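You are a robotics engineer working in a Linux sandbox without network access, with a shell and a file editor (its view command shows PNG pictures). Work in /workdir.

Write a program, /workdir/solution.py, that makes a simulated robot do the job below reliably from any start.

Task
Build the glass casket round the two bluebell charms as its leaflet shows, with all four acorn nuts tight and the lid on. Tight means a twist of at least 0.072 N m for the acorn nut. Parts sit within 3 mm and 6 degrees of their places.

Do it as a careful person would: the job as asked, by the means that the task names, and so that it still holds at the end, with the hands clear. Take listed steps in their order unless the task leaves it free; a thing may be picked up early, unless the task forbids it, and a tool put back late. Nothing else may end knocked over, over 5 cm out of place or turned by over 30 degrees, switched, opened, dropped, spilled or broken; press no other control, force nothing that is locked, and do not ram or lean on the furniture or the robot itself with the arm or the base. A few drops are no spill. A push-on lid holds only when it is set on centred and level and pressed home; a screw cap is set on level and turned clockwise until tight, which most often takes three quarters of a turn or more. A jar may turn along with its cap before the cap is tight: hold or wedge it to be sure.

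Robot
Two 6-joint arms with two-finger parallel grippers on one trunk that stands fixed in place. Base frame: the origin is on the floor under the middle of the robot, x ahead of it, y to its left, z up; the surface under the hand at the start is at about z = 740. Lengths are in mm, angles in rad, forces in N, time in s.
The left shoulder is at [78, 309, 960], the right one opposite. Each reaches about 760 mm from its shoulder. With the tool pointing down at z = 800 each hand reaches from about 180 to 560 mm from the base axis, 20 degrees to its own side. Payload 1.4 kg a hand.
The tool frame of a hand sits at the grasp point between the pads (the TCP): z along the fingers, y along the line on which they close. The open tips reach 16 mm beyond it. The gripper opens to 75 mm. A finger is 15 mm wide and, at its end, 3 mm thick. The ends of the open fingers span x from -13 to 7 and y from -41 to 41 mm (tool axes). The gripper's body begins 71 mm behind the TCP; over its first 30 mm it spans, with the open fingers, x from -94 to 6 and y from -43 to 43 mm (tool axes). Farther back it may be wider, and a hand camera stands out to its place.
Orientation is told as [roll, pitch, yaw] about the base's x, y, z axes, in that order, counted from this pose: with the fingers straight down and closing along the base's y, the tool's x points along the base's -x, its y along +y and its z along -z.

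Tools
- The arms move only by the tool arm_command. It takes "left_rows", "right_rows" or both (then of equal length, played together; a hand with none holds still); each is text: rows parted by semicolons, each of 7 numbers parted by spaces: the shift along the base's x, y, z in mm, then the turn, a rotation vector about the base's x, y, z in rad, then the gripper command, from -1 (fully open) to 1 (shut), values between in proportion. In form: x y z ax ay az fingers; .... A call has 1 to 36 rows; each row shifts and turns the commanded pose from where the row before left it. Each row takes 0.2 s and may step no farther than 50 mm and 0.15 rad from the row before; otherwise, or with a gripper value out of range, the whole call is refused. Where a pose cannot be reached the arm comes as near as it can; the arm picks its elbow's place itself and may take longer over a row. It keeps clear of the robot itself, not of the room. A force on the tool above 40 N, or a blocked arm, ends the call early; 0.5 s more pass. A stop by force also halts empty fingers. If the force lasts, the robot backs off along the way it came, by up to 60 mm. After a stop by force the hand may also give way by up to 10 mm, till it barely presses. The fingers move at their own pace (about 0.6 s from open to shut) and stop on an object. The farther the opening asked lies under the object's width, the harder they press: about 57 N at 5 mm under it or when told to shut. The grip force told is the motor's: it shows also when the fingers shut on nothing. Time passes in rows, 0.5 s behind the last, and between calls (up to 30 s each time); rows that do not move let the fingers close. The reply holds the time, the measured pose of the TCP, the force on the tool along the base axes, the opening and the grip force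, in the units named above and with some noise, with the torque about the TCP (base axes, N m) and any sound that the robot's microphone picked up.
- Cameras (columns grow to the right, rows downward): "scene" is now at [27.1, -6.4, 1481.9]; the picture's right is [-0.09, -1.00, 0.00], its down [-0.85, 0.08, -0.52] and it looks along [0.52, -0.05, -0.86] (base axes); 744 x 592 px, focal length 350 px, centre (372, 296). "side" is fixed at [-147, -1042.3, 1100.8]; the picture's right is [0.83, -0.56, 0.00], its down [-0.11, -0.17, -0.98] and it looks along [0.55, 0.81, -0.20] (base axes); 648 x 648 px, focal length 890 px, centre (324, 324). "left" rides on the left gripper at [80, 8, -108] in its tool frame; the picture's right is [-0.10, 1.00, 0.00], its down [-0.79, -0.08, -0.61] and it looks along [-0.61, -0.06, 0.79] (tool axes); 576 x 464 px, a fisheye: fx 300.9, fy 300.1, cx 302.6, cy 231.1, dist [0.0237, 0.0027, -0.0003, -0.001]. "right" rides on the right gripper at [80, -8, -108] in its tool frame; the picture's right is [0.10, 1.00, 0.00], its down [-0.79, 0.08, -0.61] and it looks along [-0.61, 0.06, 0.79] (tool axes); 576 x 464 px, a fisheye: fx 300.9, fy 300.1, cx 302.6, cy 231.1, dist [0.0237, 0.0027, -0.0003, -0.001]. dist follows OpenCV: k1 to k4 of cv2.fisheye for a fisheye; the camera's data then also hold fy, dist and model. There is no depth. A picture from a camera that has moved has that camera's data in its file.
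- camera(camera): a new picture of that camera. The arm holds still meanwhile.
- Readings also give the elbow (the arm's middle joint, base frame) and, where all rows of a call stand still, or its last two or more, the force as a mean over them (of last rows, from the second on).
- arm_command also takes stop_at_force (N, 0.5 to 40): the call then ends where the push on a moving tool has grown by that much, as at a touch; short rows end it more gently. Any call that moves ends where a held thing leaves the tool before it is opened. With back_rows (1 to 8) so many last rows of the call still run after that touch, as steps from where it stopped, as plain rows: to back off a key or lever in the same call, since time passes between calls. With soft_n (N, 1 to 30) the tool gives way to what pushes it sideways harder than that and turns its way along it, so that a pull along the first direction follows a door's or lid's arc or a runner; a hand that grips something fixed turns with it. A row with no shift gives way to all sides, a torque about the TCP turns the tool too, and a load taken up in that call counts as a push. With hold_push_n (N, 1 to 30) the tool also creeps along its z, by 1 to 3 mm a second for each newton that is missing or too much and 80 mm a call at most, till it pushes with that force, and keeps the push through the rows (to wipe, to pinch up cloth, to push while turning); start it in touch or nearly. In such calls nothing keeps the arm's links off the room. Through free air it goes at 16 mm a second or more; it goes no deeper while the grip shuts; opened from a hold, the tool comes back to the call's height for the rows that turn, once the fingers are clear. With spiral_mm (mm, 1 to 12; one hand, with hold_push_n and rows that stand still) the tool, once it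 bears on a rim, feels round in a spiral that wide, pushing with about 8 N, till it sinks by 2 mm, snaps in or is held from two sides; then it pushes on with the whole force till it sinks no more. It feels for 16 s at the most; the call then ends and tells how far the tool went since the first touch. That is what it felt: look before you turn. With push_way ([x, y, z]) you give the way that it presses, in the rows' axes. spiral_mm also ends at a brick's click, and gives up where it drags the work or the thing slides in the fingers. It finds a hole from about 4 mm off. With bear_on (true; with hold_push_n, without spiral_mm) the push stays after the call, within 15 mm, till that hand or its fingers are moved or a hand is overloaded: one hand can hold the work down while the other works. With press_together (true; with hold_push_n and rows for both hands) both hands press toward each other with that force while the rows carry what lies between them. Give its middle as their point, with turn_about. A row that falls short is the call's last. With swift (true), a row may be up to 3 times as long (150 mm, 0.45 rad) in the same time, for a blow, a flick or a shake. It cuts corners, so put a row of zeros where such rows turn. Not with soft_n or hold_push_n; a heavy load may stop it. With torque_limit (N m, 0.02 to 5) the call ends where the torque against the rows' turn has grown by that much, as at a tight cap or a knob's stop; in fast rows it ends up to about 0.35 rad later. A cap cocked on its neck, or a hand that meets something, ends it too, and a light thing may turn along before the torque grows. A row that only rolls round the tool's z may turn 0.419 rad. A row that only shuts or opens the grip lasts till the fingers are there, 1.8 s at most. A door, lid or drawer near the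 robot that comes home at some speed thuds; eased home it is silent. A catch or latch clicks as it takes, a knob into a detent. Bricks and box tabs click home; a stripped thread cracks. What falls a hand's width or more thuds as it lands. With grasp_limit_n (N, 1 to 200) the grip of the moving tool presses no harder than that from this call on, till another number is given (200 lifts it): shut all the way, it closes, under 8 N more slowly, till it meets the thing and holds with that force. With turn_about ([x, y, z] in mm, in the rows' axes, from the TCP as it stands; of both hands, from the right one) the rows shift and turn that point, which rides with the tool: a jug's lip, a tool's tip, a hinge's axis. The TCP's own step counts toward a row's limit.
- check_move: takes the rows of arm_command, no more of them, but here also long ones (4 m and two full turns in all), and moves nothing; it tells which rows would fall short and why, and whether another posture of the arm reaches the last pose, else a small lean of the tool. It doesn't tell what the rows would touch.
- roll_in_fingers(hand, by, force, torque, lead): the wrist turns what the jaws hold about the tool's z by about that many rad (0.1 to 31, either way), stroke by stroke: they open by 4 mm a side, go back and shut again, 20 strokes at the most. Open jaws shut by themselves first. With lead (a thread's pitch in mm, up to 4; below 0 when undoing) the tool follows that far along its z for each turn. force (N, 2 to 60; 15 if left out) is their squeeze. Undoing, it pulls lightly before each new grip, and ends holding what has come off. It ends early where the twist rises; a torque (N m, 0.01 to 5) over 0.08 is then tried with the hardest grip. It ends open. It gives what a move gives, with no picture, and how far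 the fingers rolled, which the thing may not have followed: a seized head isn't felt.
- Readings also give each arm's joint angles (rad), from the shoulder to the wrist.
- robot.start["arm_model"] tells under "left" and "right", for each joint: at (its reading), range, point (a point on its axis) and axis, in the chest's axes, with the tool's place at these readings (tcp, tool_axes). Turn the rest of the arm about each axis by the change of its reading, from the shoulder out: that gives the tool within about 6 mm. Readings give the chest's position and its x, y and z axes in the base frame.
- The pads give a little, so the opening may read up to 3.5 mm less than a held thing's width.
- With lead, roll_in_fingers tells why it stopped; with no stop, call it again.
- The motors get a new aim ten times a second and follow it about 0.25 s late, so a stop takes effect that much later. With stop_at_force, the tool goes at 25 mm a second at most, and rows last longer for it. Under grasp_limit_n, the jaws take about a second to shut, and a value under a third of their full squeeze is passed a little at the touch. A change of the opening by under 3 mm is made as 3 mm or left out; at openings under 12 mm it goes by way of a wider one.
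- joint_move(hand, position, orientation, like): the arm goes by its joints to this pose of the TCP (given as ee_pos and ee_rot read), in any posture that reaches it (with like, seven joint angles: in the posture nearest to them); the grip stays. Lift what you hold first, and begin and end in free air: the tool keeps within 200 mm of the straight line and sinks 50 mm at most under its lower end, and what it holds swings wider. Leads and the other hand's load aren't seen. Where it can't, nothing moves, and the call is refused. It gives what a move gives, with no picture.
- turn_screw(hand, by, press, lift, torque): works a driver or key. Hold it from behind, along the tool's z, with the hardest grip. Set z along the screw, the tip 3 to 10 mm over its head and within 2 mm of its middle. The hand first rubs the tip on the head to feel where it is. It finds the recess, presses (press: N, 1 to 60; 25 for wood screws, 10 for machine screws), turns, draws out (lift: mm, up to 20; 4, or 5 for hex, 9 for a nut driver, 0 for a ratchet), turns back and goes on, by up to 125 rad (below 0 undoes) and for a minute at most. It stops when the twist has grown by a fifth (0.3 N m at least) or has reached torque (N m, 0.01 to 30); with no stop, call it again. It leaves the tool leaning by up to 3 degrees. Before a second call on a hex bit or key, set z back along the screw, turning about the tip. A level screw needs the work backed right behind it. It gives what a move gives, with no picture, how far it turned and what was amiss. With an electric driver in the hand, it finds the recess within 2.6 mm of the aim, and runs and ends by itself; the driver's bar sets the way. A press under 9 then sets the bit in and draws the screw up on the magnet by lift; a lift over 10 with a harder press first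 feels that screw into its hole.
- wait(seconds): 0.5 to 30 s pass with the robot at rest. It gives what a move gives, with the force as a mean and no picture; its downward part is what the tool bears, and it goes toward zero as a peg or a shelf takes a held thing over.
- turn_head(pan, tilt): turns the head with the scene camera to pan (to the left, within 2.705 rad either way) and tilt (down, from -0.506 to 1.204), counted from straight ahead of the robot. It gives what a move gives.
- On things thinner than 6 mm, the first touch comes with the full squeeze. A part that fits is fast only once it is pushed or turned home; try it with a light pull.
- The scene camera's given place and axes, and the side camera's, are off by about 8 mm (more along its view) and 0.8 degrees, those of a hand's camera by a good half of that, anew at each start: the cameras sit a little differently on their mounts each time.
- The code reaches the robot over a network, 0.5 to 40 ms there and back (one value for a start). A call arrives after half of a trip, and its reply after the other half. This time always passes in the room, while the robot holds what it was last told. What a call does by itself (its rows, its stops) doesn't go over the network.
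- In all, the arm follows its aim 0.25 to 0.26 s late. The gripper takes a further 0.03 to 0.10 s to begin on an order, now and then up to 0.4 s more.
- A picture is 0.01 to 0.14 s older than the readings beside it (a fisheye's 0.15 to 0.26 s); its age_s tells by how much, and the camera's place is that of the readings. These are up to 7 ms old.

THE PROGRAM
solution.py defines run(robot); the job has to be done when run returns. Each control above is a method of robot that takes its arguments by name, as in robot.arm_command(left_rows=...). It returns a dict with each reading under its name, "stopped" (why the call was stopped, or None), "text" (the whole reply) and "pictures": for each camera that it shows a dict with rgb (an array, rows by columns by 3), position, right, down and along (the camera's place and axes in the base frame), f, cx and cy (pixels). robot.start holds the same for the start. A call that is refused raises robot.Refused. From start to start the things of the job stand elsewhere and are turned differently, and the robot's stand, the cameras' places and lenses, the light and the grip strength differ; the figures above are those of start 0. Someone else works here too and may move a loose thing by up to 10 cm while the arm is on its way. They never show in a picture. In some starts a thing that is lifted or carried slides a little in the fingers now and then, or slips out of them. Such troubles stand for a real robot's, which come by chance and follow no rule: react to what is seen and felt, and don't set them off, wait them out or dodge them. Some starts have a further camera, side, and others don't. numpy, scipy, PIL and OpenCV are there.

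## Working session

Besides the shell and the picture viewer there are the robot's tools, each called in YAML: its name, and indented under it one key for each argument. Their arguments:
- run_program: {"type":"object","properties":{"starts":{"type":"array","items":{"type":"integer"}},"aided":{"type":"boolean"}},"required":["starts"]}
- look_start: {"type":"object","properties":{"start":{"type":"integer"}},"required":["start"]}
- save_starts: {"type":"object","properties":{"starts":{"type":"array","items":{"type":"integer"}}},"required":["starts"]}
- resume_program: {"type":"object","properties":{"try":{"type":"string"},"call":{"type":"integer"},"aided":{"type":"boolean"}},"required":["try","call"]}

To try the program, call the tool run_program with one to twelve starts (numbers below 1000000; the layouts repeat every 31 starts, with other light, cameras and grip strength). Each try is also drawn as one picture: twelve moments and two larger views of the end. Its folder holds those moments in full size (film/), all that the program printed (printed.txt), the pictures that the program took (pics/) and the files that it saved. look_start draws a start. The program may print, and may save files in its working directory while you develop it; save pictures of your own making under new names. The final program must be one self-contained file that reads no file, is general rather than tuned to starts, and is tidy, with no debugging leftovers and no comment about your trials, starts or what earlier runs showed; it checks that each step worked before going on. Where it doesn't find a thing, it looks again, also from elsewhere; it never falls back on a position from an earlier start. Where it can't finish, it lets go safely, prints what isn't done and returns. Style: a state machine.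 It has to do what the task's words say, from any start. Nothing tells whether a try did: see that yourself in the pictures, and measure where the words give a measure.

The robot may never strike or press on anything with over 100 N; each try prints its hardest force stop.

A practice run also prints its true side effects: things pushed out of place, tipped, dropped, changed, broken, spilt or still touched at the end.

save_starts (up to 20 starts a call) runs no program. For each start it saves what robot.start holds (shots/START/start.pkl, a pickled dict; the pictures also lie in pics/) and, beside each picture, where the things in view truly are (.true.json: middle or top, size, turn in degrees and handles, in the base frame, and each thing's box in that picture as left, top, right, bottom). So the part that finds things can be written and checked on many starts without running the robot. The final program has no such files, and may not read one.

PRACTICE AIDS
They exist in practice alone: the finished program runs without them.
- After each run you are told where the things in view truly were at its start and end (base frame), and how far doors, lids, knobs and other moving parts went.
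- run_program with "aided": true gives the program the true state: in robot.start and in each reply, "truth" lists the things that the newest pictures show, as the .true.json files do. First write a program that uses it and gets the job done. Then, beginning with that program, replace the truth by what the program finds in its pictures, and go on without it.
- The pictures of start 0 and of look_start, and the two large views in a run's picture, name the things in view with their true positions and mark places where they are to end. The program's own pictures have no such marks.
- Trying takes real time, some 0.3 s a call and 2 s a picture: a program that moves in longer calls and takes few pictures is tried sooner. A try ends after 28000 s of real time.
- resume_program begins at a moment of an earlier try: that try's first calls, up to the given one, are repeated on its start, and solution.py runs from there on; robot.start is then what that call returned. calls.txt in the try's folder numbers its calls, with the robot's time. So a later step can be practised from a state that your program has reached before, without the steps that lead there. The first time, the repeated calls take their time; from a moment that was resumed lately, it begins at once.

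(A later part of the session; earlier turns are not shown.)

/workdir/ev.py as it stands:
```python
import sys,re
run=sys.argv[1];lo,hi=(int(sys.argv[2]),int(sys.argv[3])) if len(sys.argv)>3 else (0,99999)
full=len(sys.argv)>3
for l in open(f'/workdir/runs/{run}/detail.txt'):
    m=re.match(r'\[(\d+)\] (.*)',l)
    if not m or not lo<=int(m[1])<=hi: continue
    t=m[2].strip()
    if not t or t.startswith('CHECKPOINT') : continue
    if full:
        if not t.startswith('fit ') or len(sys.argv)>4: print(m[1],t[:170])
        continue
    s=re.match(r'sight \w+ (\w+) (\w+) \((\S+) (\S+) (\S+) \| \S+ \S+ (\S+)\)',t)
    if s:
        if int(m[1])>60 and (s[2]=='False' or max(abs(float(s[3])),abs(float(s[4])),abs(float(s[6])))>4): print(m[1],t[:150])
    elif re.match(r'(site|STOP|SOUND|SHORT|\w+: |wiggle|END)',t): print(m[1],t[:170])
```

View /workdir/pics/m.png

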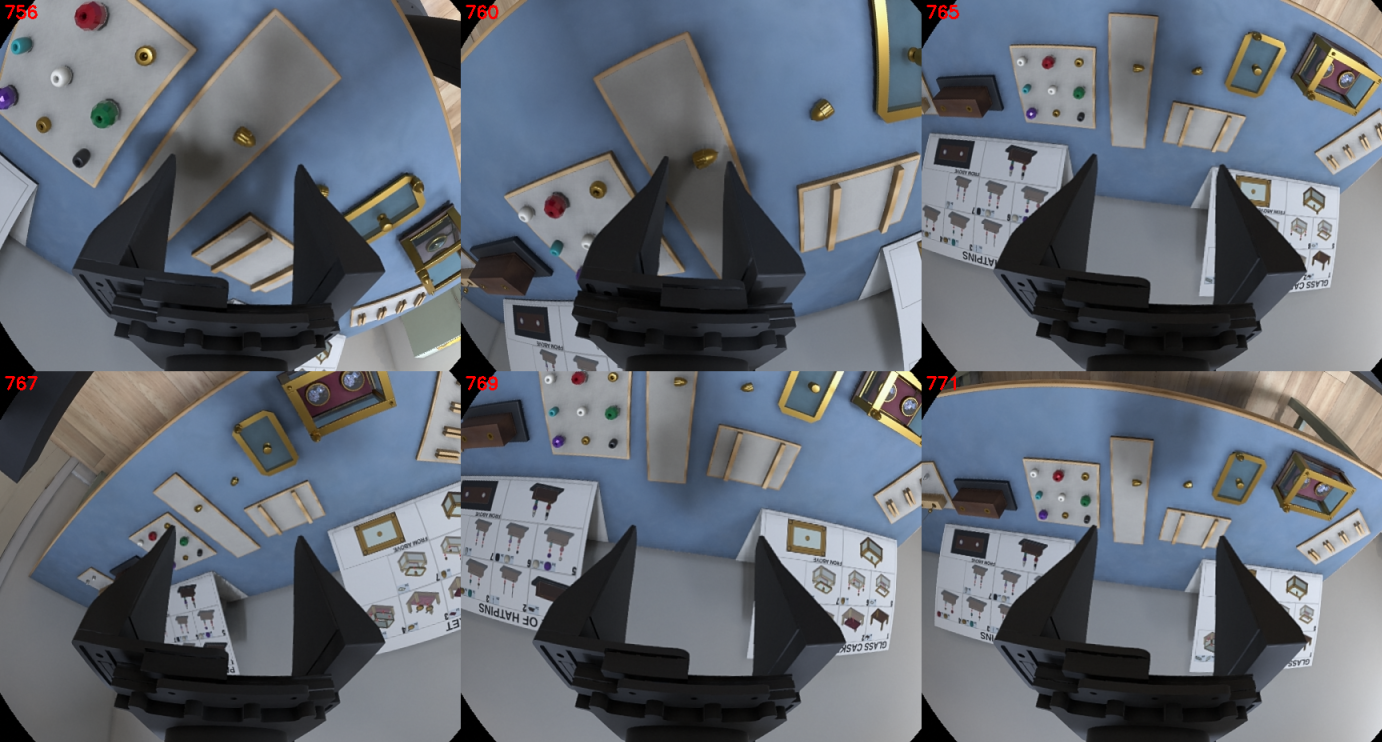

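```bash
cd /workdir && ls src dev && wc -l src/*.py
```

```text
dev:
base0.py
dbg.py
e1.py
e2.py
e3.py
e4.py
e5.py
e6.py
e7.py
e8.py
exp.py
fit0.py
main.py
vis0.py
x1.py
x10.py
x11.py
x12.py
x13.py
x14.py
x2.py
x3.py
x4.py
x5.py
x6.py
x7.py
x8.py
x9.py
x_cm.py

src:
a_geometry.py
b_vision.py
c_shapes.py
d_arm.py
e_scene.py
f_chart.py
f_sight.py
f_small.py
g_handling.py
g_survey.py
h_worker.py
i_reach.py
j_nuts.py
k_builder.py
   186 src/a_geometry.py
   309 src/b_vision.py
   197 src/c_shapes.py
   316 src/d_arm.py
   296 src/e_scene.py
   180 src/f_chart.py
   133 src/f_sight.py
   110 src/f_small.py
   259 src/g_handling.py
   227 src/g_survey.py
   337 src/h_worker.py
   193 src/i_reach.py
   270 src/j_nuts.py
   390 src/k_builder.py
  3403 total
```

```bash
cd /workdir && python3 ev.py 055_start208 400 1200 | cut -c1-220 | head -150
```

```text
411 sight left base True (0.04 0.55 -0.20 | 0.00 0.00 0.02) 11 11
411 miss [-0.27  0.44  0.61] [-0.14  0.1  -0.08]
420 sight left base True (-0.24 -0.77 0.33 | 0.00 0.00 0.08) 11 11
420 miss [-0.28 -0.91  0.26] [0.2  0.07 0.05]
428 sight left base True (0.62 0.70 -0.06 | 0.00 0.00 0.12) 11 11
428 miss [0.21 0.32 0.71] [-0.07  0.29  0.17]
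433 entry 5.26 (0.08 -1.55 5.26 | -0.19 -0.19 -0.04)
436 wiggle 4.9 (0.88 -1.78 4.90 | -0.49 -0.68 -0.37)
439 wiggle 4.78 (1.66 -2.90 4.78 | -0.51 -0.68 -0.79)
442 offset -0.16
442 sight left base True (-0.76 -0.44 0.07 | 0.00 0.00 0.32) None 12
442 miss [ 0.89 -1.85 -9.33] [-0.75 -0.55  0.3 ]
447 sight left base True (-0.20 0.07 -0.20 | 0.00 0.00 -0.09) 12 12
447 miss [-0.41  0.27 -0.  ] [ 0.24  0.08 -0.31]
451 entry -2.49 (0.74 0.34 -2.49 | 0.06 -0.11 0.49)
456 end 5.14 (0.29 -0.02 5.14 | 0.42 -0.61 -0.06)
457 fit_panes: the short pane does not go to its seat
457 STATE recover 850 751.9
461 offset 1.6
461 sight left rack True (-0.01 2.97 -0.40 | 0.00 0.00 0.02) None 13
461 miss [  5.36   5.66 -53.1 ] [-0.19 -0.19  0.05]
472 sight left rack True (-1.67 -0.71 -0.06 | 0.00 0.00 0.14) 13 13
472 miss [-1.79 -1.04 -0.37] [ 0.03 -0.05  0.08]
479 sight left rack True (0.49 0.42 0.63 | 0.00 0.00 0.02) 13 13
479 miss [0.88 0.24 1.04] [-0.16 -0.05  0.08]
485 entry -3.09 (-0.34 0.26 -3.09 | -0.04 -0.77 -0.06)
489 end 4.49 (0.99 0.05 4.49 | -0.08 -0.96 -0.05)
492 offset 0.64
492 sight left rack True (0.71 -0.20 -0.29 | 0.00 0.00 -0.10) None 14
492 miss [  3.74   0.38 -41.53] [-0.06 -0.66 -0.01]
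499 sight left rack True (-1.16 0.34 -0.22 | 0.00 0.00 0.24) 14 14
499 miss [-1.96  0.59 -1.23] [-0.03  0.17  0.25]
507 sight left rack True (0.48 -0.43 0.40 | 0.00 0.00 0.04) 14 14
507 miss [ 0.22 -0.79 -0.22] [0.13 0.1  0.04]
514 entry -1.83 (0.03 0.20 -1.83 | -0.28 -0.73 -0.01)
518 end 4.83 (0.76 0.31 4.83 | -0.28 -1.08 0.03)
521 offset 0.16
521 sight left rack True (0.85 0.90 -0.04 | 0.00 0.00 0.01) None 15
521 miss [  3.09   0.99 -40.49] [-0.15 -0.5  -0.06]
530 sight left rack True (-1.49 -0.69 -0.43 | 0.00 0.00 0.05) 15 15
530 miss [-1.18 -1.08 -1.08] [ 0.01 -0.34  0.06]
537 sight left rack True (0.07 0.55 0.52 | 0.00 0.00 0.11) 15 15
537 miss [-0.75  0.92 -0.9 ] [-0.06  0.22 -0.19]
544 sight left rack True (-0.01 0.47 -0.23 | 0.00 0.00 -0.01) 15 15
544 miss [-0.39  0.69  0.16] [ 0.1   0.22 -0.09]
549 entry -2.23 (-0.54 0.10 -2.23 | -0.06 0.15 0.13)
552 end 5.34 (1.07 -0.17 5.34 | -0.09 -0.10 0.06)
554 recover: the short pane does not go to its seat
554 STATE recover 1013 852.5
557 offset 0.0
557 sight left rack True (-0.07 -0.05 0.10 | 0.00 0.00 0.28) None 16
557 miss [  1.59  -0.72 -41.56] [-0.26 -0.71  0.22]
568 sight left rack True (-0.54 0.34 0.16 | 0.00 0.00 -0.10) 16 16
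568 miss [ 0.14 -0.17  0.72] [-0.1  -0.25 -0.02]
574 entry -1.25 (0.37 -0.32 -1.25 | 0.06 -0.30 -0.10)
578 end 5.1 (1.38 0.18 5.10 | 0.08 -0.89 -0.22)
582 offset 0.0
582 sight left rack True (0.43 0.43 -0.44 | 0.00 0.00 0.23) None 17
582 miss [  2.29   0.22 -40.49] [-0.11 -0.37  0.29]
590 sight left rack True (-0.78 0.18 -0.34 | 0.00 0.00 -0.10) 17 17
590 miss [-0.67 -0.08 -1.76] [ 0.07 -0.03 -0.29]
593 entry -2.09 (-0.51 0.23 -2.09 | -0.03 0.32 -0.22)
597 end 5.55 (1.97 0.07 5.55 | -0.01 -0.08 -0.12)
601 offset 0.0
601 sight left rack True (0.19 -0.06 0.48 | 0.00 0.00 0.11) None 18
601 miss [  3.66  -1.15 -36.54] [-0.16 -0.68  0.08]
616 sight left rack True (1.13 0.95 -0.08 | 0.00 0.00 -0.23) 18 18
616 miss [-1.35  2.08 -5.88] [ 0.03  0.5  -0.03]
622 sight left rack True (0.01 0.15 -0.17 | 0.00 0.00 0.03) 18 18
622 miss [0.22 0.   0.52] [ 0.01  0.09 -0.01]
626 entry -2.4 (-0.40 0.14 -2.40 | -0.05 0.01 -0.09)
629 end 5.34 (1.83 0.20 5.34 | -0.04 -0.52 0.04)
630 recover: the short pane does not go to its seat
630 STATE recover 1105 930.7
647 sight right base True (-0.56 0.96 0.13 | 0.00 0.00 0.76) None 19
647 pane base 0.18 (-1.07 1.32 0.07 | -0.34 -0.18 0.75)
651 sight left base True (0.30 -1.74 0.27 | 0.00 0.00 -0.07) 19 19
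651 pane base 0.2 (-0.16 -2.56 0.21 | 0.07 -0.01 -0.01)
653 sight left rack True (-0.74 0.13 -0.27 | 0.00 0.00 0.28) None 20
653 pane rack 0.53 (1.79 0.74 -0.42 | 0.08 0.02 0.25)
653 STATE check_parts 1141 976.9
653 STATE fit_cushion 1141 976.9
653 STATE fit_charms 1141 976.9
653 STATE fit_panes 1141 976.9
653 take short pane left tilt 45 cost 8.15 (665.7 153.9 747.9 yaw -163.4 slant 0.0) -> (384.6 -94.1 751.9 yaw -163.8 slant 0.0)
655 sight left rack True (0.03 -0.04 -0.01 | 0.00 0.00 0.03) 20 20
655 confirm short pane 0.23 (2.13 0.70 0.00 | 1.29 0.38 -0.07)
663 offset 0.32
663 sight left base True (0.12 -0.06 -0.33 | 0.00 0.00 0.01) 19 19
663 miss [ -1.45  -2.58 -16.13] [-0.06 -0.16 -0.11]
679 sight left base True (-0.36 0.26 0.05 | 0.00 0.00 -0.12) 19 19
679 miss [-0.11 -0.37  0.64] [ 0.03 -0.13 -0.19]
684 entry -2.33 (0.84 0.11 -2.33 | 0.11 0.05 0.18)
691 end -0.16 (0.28 -0.34 -0.16 | 0.01 -0.28 0.14)
696 sight left base True (-0.15 -0.36 0.29 | 0.00 0.00 -0.22) None 21
698 sight left base True (-1.02 -0.04 -0.21 | 0.00 0.00 0.24) 21 21
698 inspect short pane 0.37 150 (0.30 -0.09 0.17 | 0.23 0.00 0.14)
698 STATE fit_panes 1209 1034.2
698 take short pane left tilt 35 cost 12.11 (641.2 246.6 747.8 yaw -163.4 slant 0.1) -> (351.5 15.2 751.7 yaw -163.9 slant 0.0)
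701 sight left rack True (-1.32 1.70 -0.04 | 0.00 0.00 0.22) None 22
701 confirm short pane 0.47 (0.25 0.09 0.00 | 0.04 0.01 -0.03)
710 offset -0.96
710 sight left base True (0.24 0.24 -0.49 | 0.00 0.00 -0.05) 21 21
710 miss [ -1.52  -0.37 -18.8 ] [ 0.17 -0.37 -0.09]
725 sight left base True (0.22 0.37 0.31 | 0.00 0.00 0.09) 21 21
725 miss [0.24 0.02 0.03] [-0.04 -0.14  0.26]
730 entry -2.35 (0.05 0.36 -2.35 | -0.31 -0.27 0.19)
738 end -1.94 (0.30 -0.01 -1.94 | -0.10 -0.21 -0.08)
743 sight left base True (-0.22 -0.42 0.08 | 0.00 0.00 0.03) None 23
745 sight left base True (-0.96 -0.42 -0.22 | 0.00 0.00 0.04) 23 23
745 inspect short pane 0.39 146 (-0.09 0.10 -0.24 | 0.70 -0.34 0.18)
745 STATE fit_panes 1287 1095.4
745 take long pane left tilt 45 cost 16.42 (678.4 109.6 747.9 yaw -163.2 slant 0.0) -> (331.5 -50.0 751.4 yaw 106.0 slant 0.0)
747 sight left rack True (-1.24 0.81 0.54 | 0.00 0.00 0.23) None 24
747 confirm long pane 0.55 (1.16 0.42 0.00 | -0.08 -0.02 0.01)
758 offset 0.8
758 sight left base True (0.56 0.76 -0.17 | 0.00 0.00 0.09) 23 23
758 miss [ -0.18  -3.67 -15.51] [-0.31 -0.07 -0.48]
768 bears 56.79
771 sight left base True (-1.47 -1.14 0.22 | 0.00 0.00 0.79) 23 23
771 miss [ 3.09 -7.2  -1.59] [-1.55 -1.16  0.58]
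780 sight left base True (0.20 0.15 -0.08 | 0.00 0.00 -0.10) 23 23
780 miss [-0.2  -0.12  0.78] [-0.25  0.01 -0.08]
785 entry 5.61 (4.93 -3.30 5.61 | -1.48 -1.29 -0.05)
788 wiggle 4.6 (6.48 -5.68 4.60 | -2.33 -1.92 -0.29)
791 wiggle 3.78 (7.73 -8.23 3.78 | -3.27 -2.40 -0.42)
794 offset 0.16
794 sight left base True (-1.81 -0.90 0.26 | 0.00 0.00 0.45) None 25
794 miss [ -0.44  -5.16 -10.15] [-0.6  -0.67  0.18]
809 sight left base True (-0.00 -0.13 -0.17 | 0.00 0.00 0.81) 25 25
809 miss [ 1.02 -1.71  1.14] [-0.23 -0.22  0.72]
815 sight left base True (-0.15 -0.30 -0.00 | 0.00 0.00 -0.02) 25 25
815 miss [-0.49 -0.45 -0.55] [-0.18  0.08 -0.15]
822 sight left base True (0.08 0.28 -0.09 | 0.00 0.00 -0.01) 25 25
822 miss [ 0.08  0.31 -0.96] [-0.06  0.07  0.06]
828 entry -4.47 (0.41 -1.20 -4.47 | -0.44 -0.22 -0.04)
834 end 1.81 (0.00 -1.13 1.81 | -1.04 -0.40 -0.08)
839 sight left base True (-0.07 -2.76 0.25 | 0.00 0.00 0.01) None 26
842 sight left base True (-0.02 -0.07 -0.40 | 0.00 0.00 0.04) 26 26
842 inspect long pane 0.42 138 (0.95 -0.21 0.28 | -0.01 -0.24 -0.25)
842 STATE fit_panes 1458 1216.3
842 STATE return_rack 1459 1216.3
842 STATE gather_nuts 1459 1216.3
842 take lid right tilt 0 cost 7.85 (522.3 -358.2 740.0 yaw -44.8 slant 0.0) -> (436.0 -420.0 740.0 yaw 45.3 slant 0.0)
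846 sight right lid True (-1.31 -1.46 0.24 | 0.00 0.00 -0.92) None 27
852 STOP arm_command stopped in row 7 (right hand): the held thing left the tool; the commanded pose is now the measured one
853 gather_nuts: the lid slipped out of the fingers
853 STATE recover 1485 1247.0
857 review lid 0.91 0.91 (0.50 6.50 0.00 | 0.00 0.00 1.82)
857 review base 0.86 0.86 (0.00 -5.00 0.00 | 0.00 0.00 -0.33)
```

```bash
cd /workdir && python3 ev.py 055_start208 842 1300 | cut -c1-200 | grep -v " miss \| sight " | head -110
```

```text
842 inspect long pane 0.42 138 (0.95 -0.21 0.28 | -0.01 -0.24 -0.25)
842 STATE fit_panes 1458 1216.3
842 STATE return_rack 1459 1216.3
842 STATE gather_nuts 1459 1216.3
842 take lid right tilt 0 cost 7.85 (522.3 -358.2 740.0 yaw -44.8 slant 0.0) -> (436.0 -420.0 740.0 yaw 45.3 slant 0.0)
852 STOP arm_command stopped in row 7 (right hand): the held thing left the tool; the commanded pose is now the measured one
853 gather_nuts: the lid slipped out of the fingers
853 STATE recover 1485 1247.0
857 review lid 0.91 0.91 (0.50 6.50 0.00 | 0.00 0.00 1.82)
857 review base 0.86 0.86 (0.00 -5.00 0.00 | 0.00 0.00 -0.33)
857 review rack 0.6 0.6 (-2.50 3.00 0.00 | 0.00 0.00 0.38)
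857 review rim 0.81 0.81 (-3.00 0.00 0.00 | 0.00 0.00 0.03)
859 anyhow lid 0.61 (518.5 -354.6 739.5 yaw -44.4 slant 0.1)
859 STATE check_parts 1500 1259.9
859 STATE fit_cushion 1500 1259.9
859 STATE fit_charms 1500 1259.9
859 STATE fit_panes 1500 1259.9
859 STATE return_rack 1500 1259.9
859 STATE gather_nuts 1500 1259.9
859 take lid right tilt 20 cost 8.34 (518.5 -354.7 739.8 yaw -44.3 slant 0.0) -> (436.0 -420.0 740.0 yaw -134.7 slant 0.0)
870 hold lid 0.48 102 (-0.19 -0.05 -0.13 | 0.24 -0.11 0.08) 0.48 102 (-0.00 0.01 0.00 | -0.00 0.02 -0.02)
874 down (1.59 -1.39 5.40 | -0.14 -0.32 -0.08)
876 STATE gather_nuts 1537 1298.9
876 STATE fit_rim 1538 1298.9
876 take rim right tilt 0 cost 0.06 (481.1 -203.5 757.0 yaw -134.7 slant 0.0) -> (364.9 -43.7 797.9 yaw -72.0 slant 0.0)
887 hold rim 0.51 159 (0.61 0.05 0.25 | -0.12 0.00 0.04) 0.51 159 (0.12 0.09 -0.23 | 0.18 0.15 0.08)
889 hold rim 0.53 158 (-0.08 -0.36 0.35 | -0.33 -0.27 -0.20) 0.54 159 (0.12 0.08 -0.14 | 0.14 0.30 0.05)
900 hold rim 0.47 159 (0.19 0.38 -0.02 | 0.31 -0.11 0.25) 0.47 159 (0.01 0.02 -0.04 | 0.03 -0.02 0.02)
905 hold rim 0.48 159 (-0.01 0.02 -0.16 | -0.06 0.16 -0.03) 0.48 159 (-0.00 0.00 -0.00 | 0.00 0.00 0.00)
909 entry -3.87 (0.34 0.94 -3.87 | -0.24 0.11 0.19)
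915 end -0.75 (0.24 0.34 -0.75 | -0.08 -0.07 0.21)
922 inspect rim 0.63 361 (-0.55 -0.27 -0.15 | 0.08 0.04 0.27)
922 STATE fit_nuts 1607 1356.5
922 take nut right tilt -30 cost 8.53 (283.9 -63.0 746.4 yaw -81.5 slant 90.0) -> (376.0 -180.0 741.1 yaw 20.0 slant 10.0)
924 confirm nut 0.7 [-1.6  -0.38 -0.11]
924 refit nut 1.13 (-1.76 -0.17 -0.00 | 0.01 0.00 2.20)
929 touch 1.57 (-1.83 0.65 1.57 | 0.94 0.93 -0.00)
937 down (5.64 1.88 4.68 | 0.92 -2.40 -0.12)
942 study r nut 0.9 (383.8 -176.8 740.0 yaw -0.0 slant 0.0) [ 384. -177.]
944 study r nut 0.87 (383.4 -176.7 740.0 yaw -0.0 slant 0.0) [ 384. -177.]
944 take nut right tilt 0 cost 0.36 (383.4 -176.7 740.0 yaw -0.0 slant 0.0) -> (418.2 -85.9 801.9 yaw 143.4 slant 0.0)
946 confirm nut 0.58 [0.48 0.04 0.24]
946 refit nut 0.88 (0.29 0.13 -0.00 | 0.00 -0.00 0.00)
952 touch -0.44 (0.70 0.54 -0.44 | 0.10 -0.01 0.40)
955 gripped nut 0.47 19 (0.42 -0.00 0.00 | 0.00 -0.01 0.06)
980 ease (0.75 0.68 8.55 | 0.30 -0.32 0.27)
982 ease (0.01 0.38 9.56 | 0.32 -0.48 0.34)
983 eased (0.34 0.07 3.76 | 0.16 -0.50 0.22)
985 on stud 3.46 (0.35 0.07 3.46 | 0.16 -0.50 0.22)
988 started [-0.33 -0.79  3.3 ] True
990 STATE fit_nuts 1715 1464.7
999 stroke -0.01 11.9 [0.2 0.  3. ]
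1009 stroke 0.04 11.6 [0.4 0.4 3.5]
1020 stroke 0.04 11.9 [ 1.6 -0.3  3.6]
1031 stroke 0.09 11.6 [-2.7 -1.2  1.2]
1043 stroke 0.04 11.9 [0.3 1.  3.3]
1053 stroke 0.04 11.9 [0.8 0.5 3. ]
1065 stroke 0.01 11.6 [ 1.1 -0.1  2.4]
1067 take nut right tilt 15 cost 4.11 (511.7 -387.5 746.4 yaw 27.7 slant 90.0) -> (369.9 -183.5 746.5 yaw 30.0 slant 90.0)
1069 confirm nut -0.5 [ 0. -0.  0.]
1069 fit_nuts: the nut is not where it was
1069 STATE recover 1913 1652.0
1072 review lid 0.75 0.75 (3.50 -1.00 0.00 | 0.00 0.00 0.69)
1072 review base 0.77 0.77 (-4.00 -0.50 0.00 | 0.00 0.00 -0.03)
1072 review rack 0.6 0.6 (-2.50 3.00 0.00 | 0.00 0.00 0.33)
1072 overview 0 []
1074 overview 1 []
1076 overview 2 []
1078 overview 3 []
1080 overview 4 []
1083 overview 5 []
1086 overview 6 []
1089 review lid 0.7 0.7 (10.50 -5.00 0.00 | 0.00 0.00 -0.03)
1089 review base 0.8 0.8 (5.50 -7.50 0.00 | 0.00 0.00 -1.05)
1089 review rack 0.59 0.59 (6.00 1.50 0.00 | 0.00 0.00 0.33)
1089 overview 7 []
1091 overview 8 []
1093 overview 9 []
1096 overview 10 []
1098 overview 11 []
1101 overview 12 []
1103 overview 13 []
1105 overview 14 []
1109 overview 15 []
1112 recover: not found: a nut
1112 STATE recover 2000 1765.0
1115 review lid 0.75 0.75 (3.00 -1.50 0.00 | 0.00 0.00 1.05)
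1115 review base 0.78 0.78 (-3.00 -1.50 0.00 | 0.00 0.00 0.03)
1115 review rack 0.61 0.61 (-2.50 3.50 0.00 | 0.00 0.00 0.74)
1115 overview 0 []
1117 overview 1 []
1119 overview 2 []
1122 overview 3 []
1124 overview 4 []
1126 overview 5 []
1129 overview 6 []
1132 review lid 0.7 0.7 (10.50 -5.00 0.00 | 0.00 0.00 1.10)
1132 review base 0.8 0.8 (5.00 -7.50 0.00 | 0.00 0.00 -1.10)
1132 review rack 0.58 0.58 (6.00 1.00 0.00 | 0.00 0.00 0.38)
1132 overview 7 []
1134 overview 8 []
1136 overview 9 []
1138 overview 10 []
1141 overview 11 []
1143 overview 12 []
1146 overview 13 []
1148 overview 14 []
1151 overview 15 []
1153 recover: not found: a nut
1153 STATE recover 2081 1870.9
```

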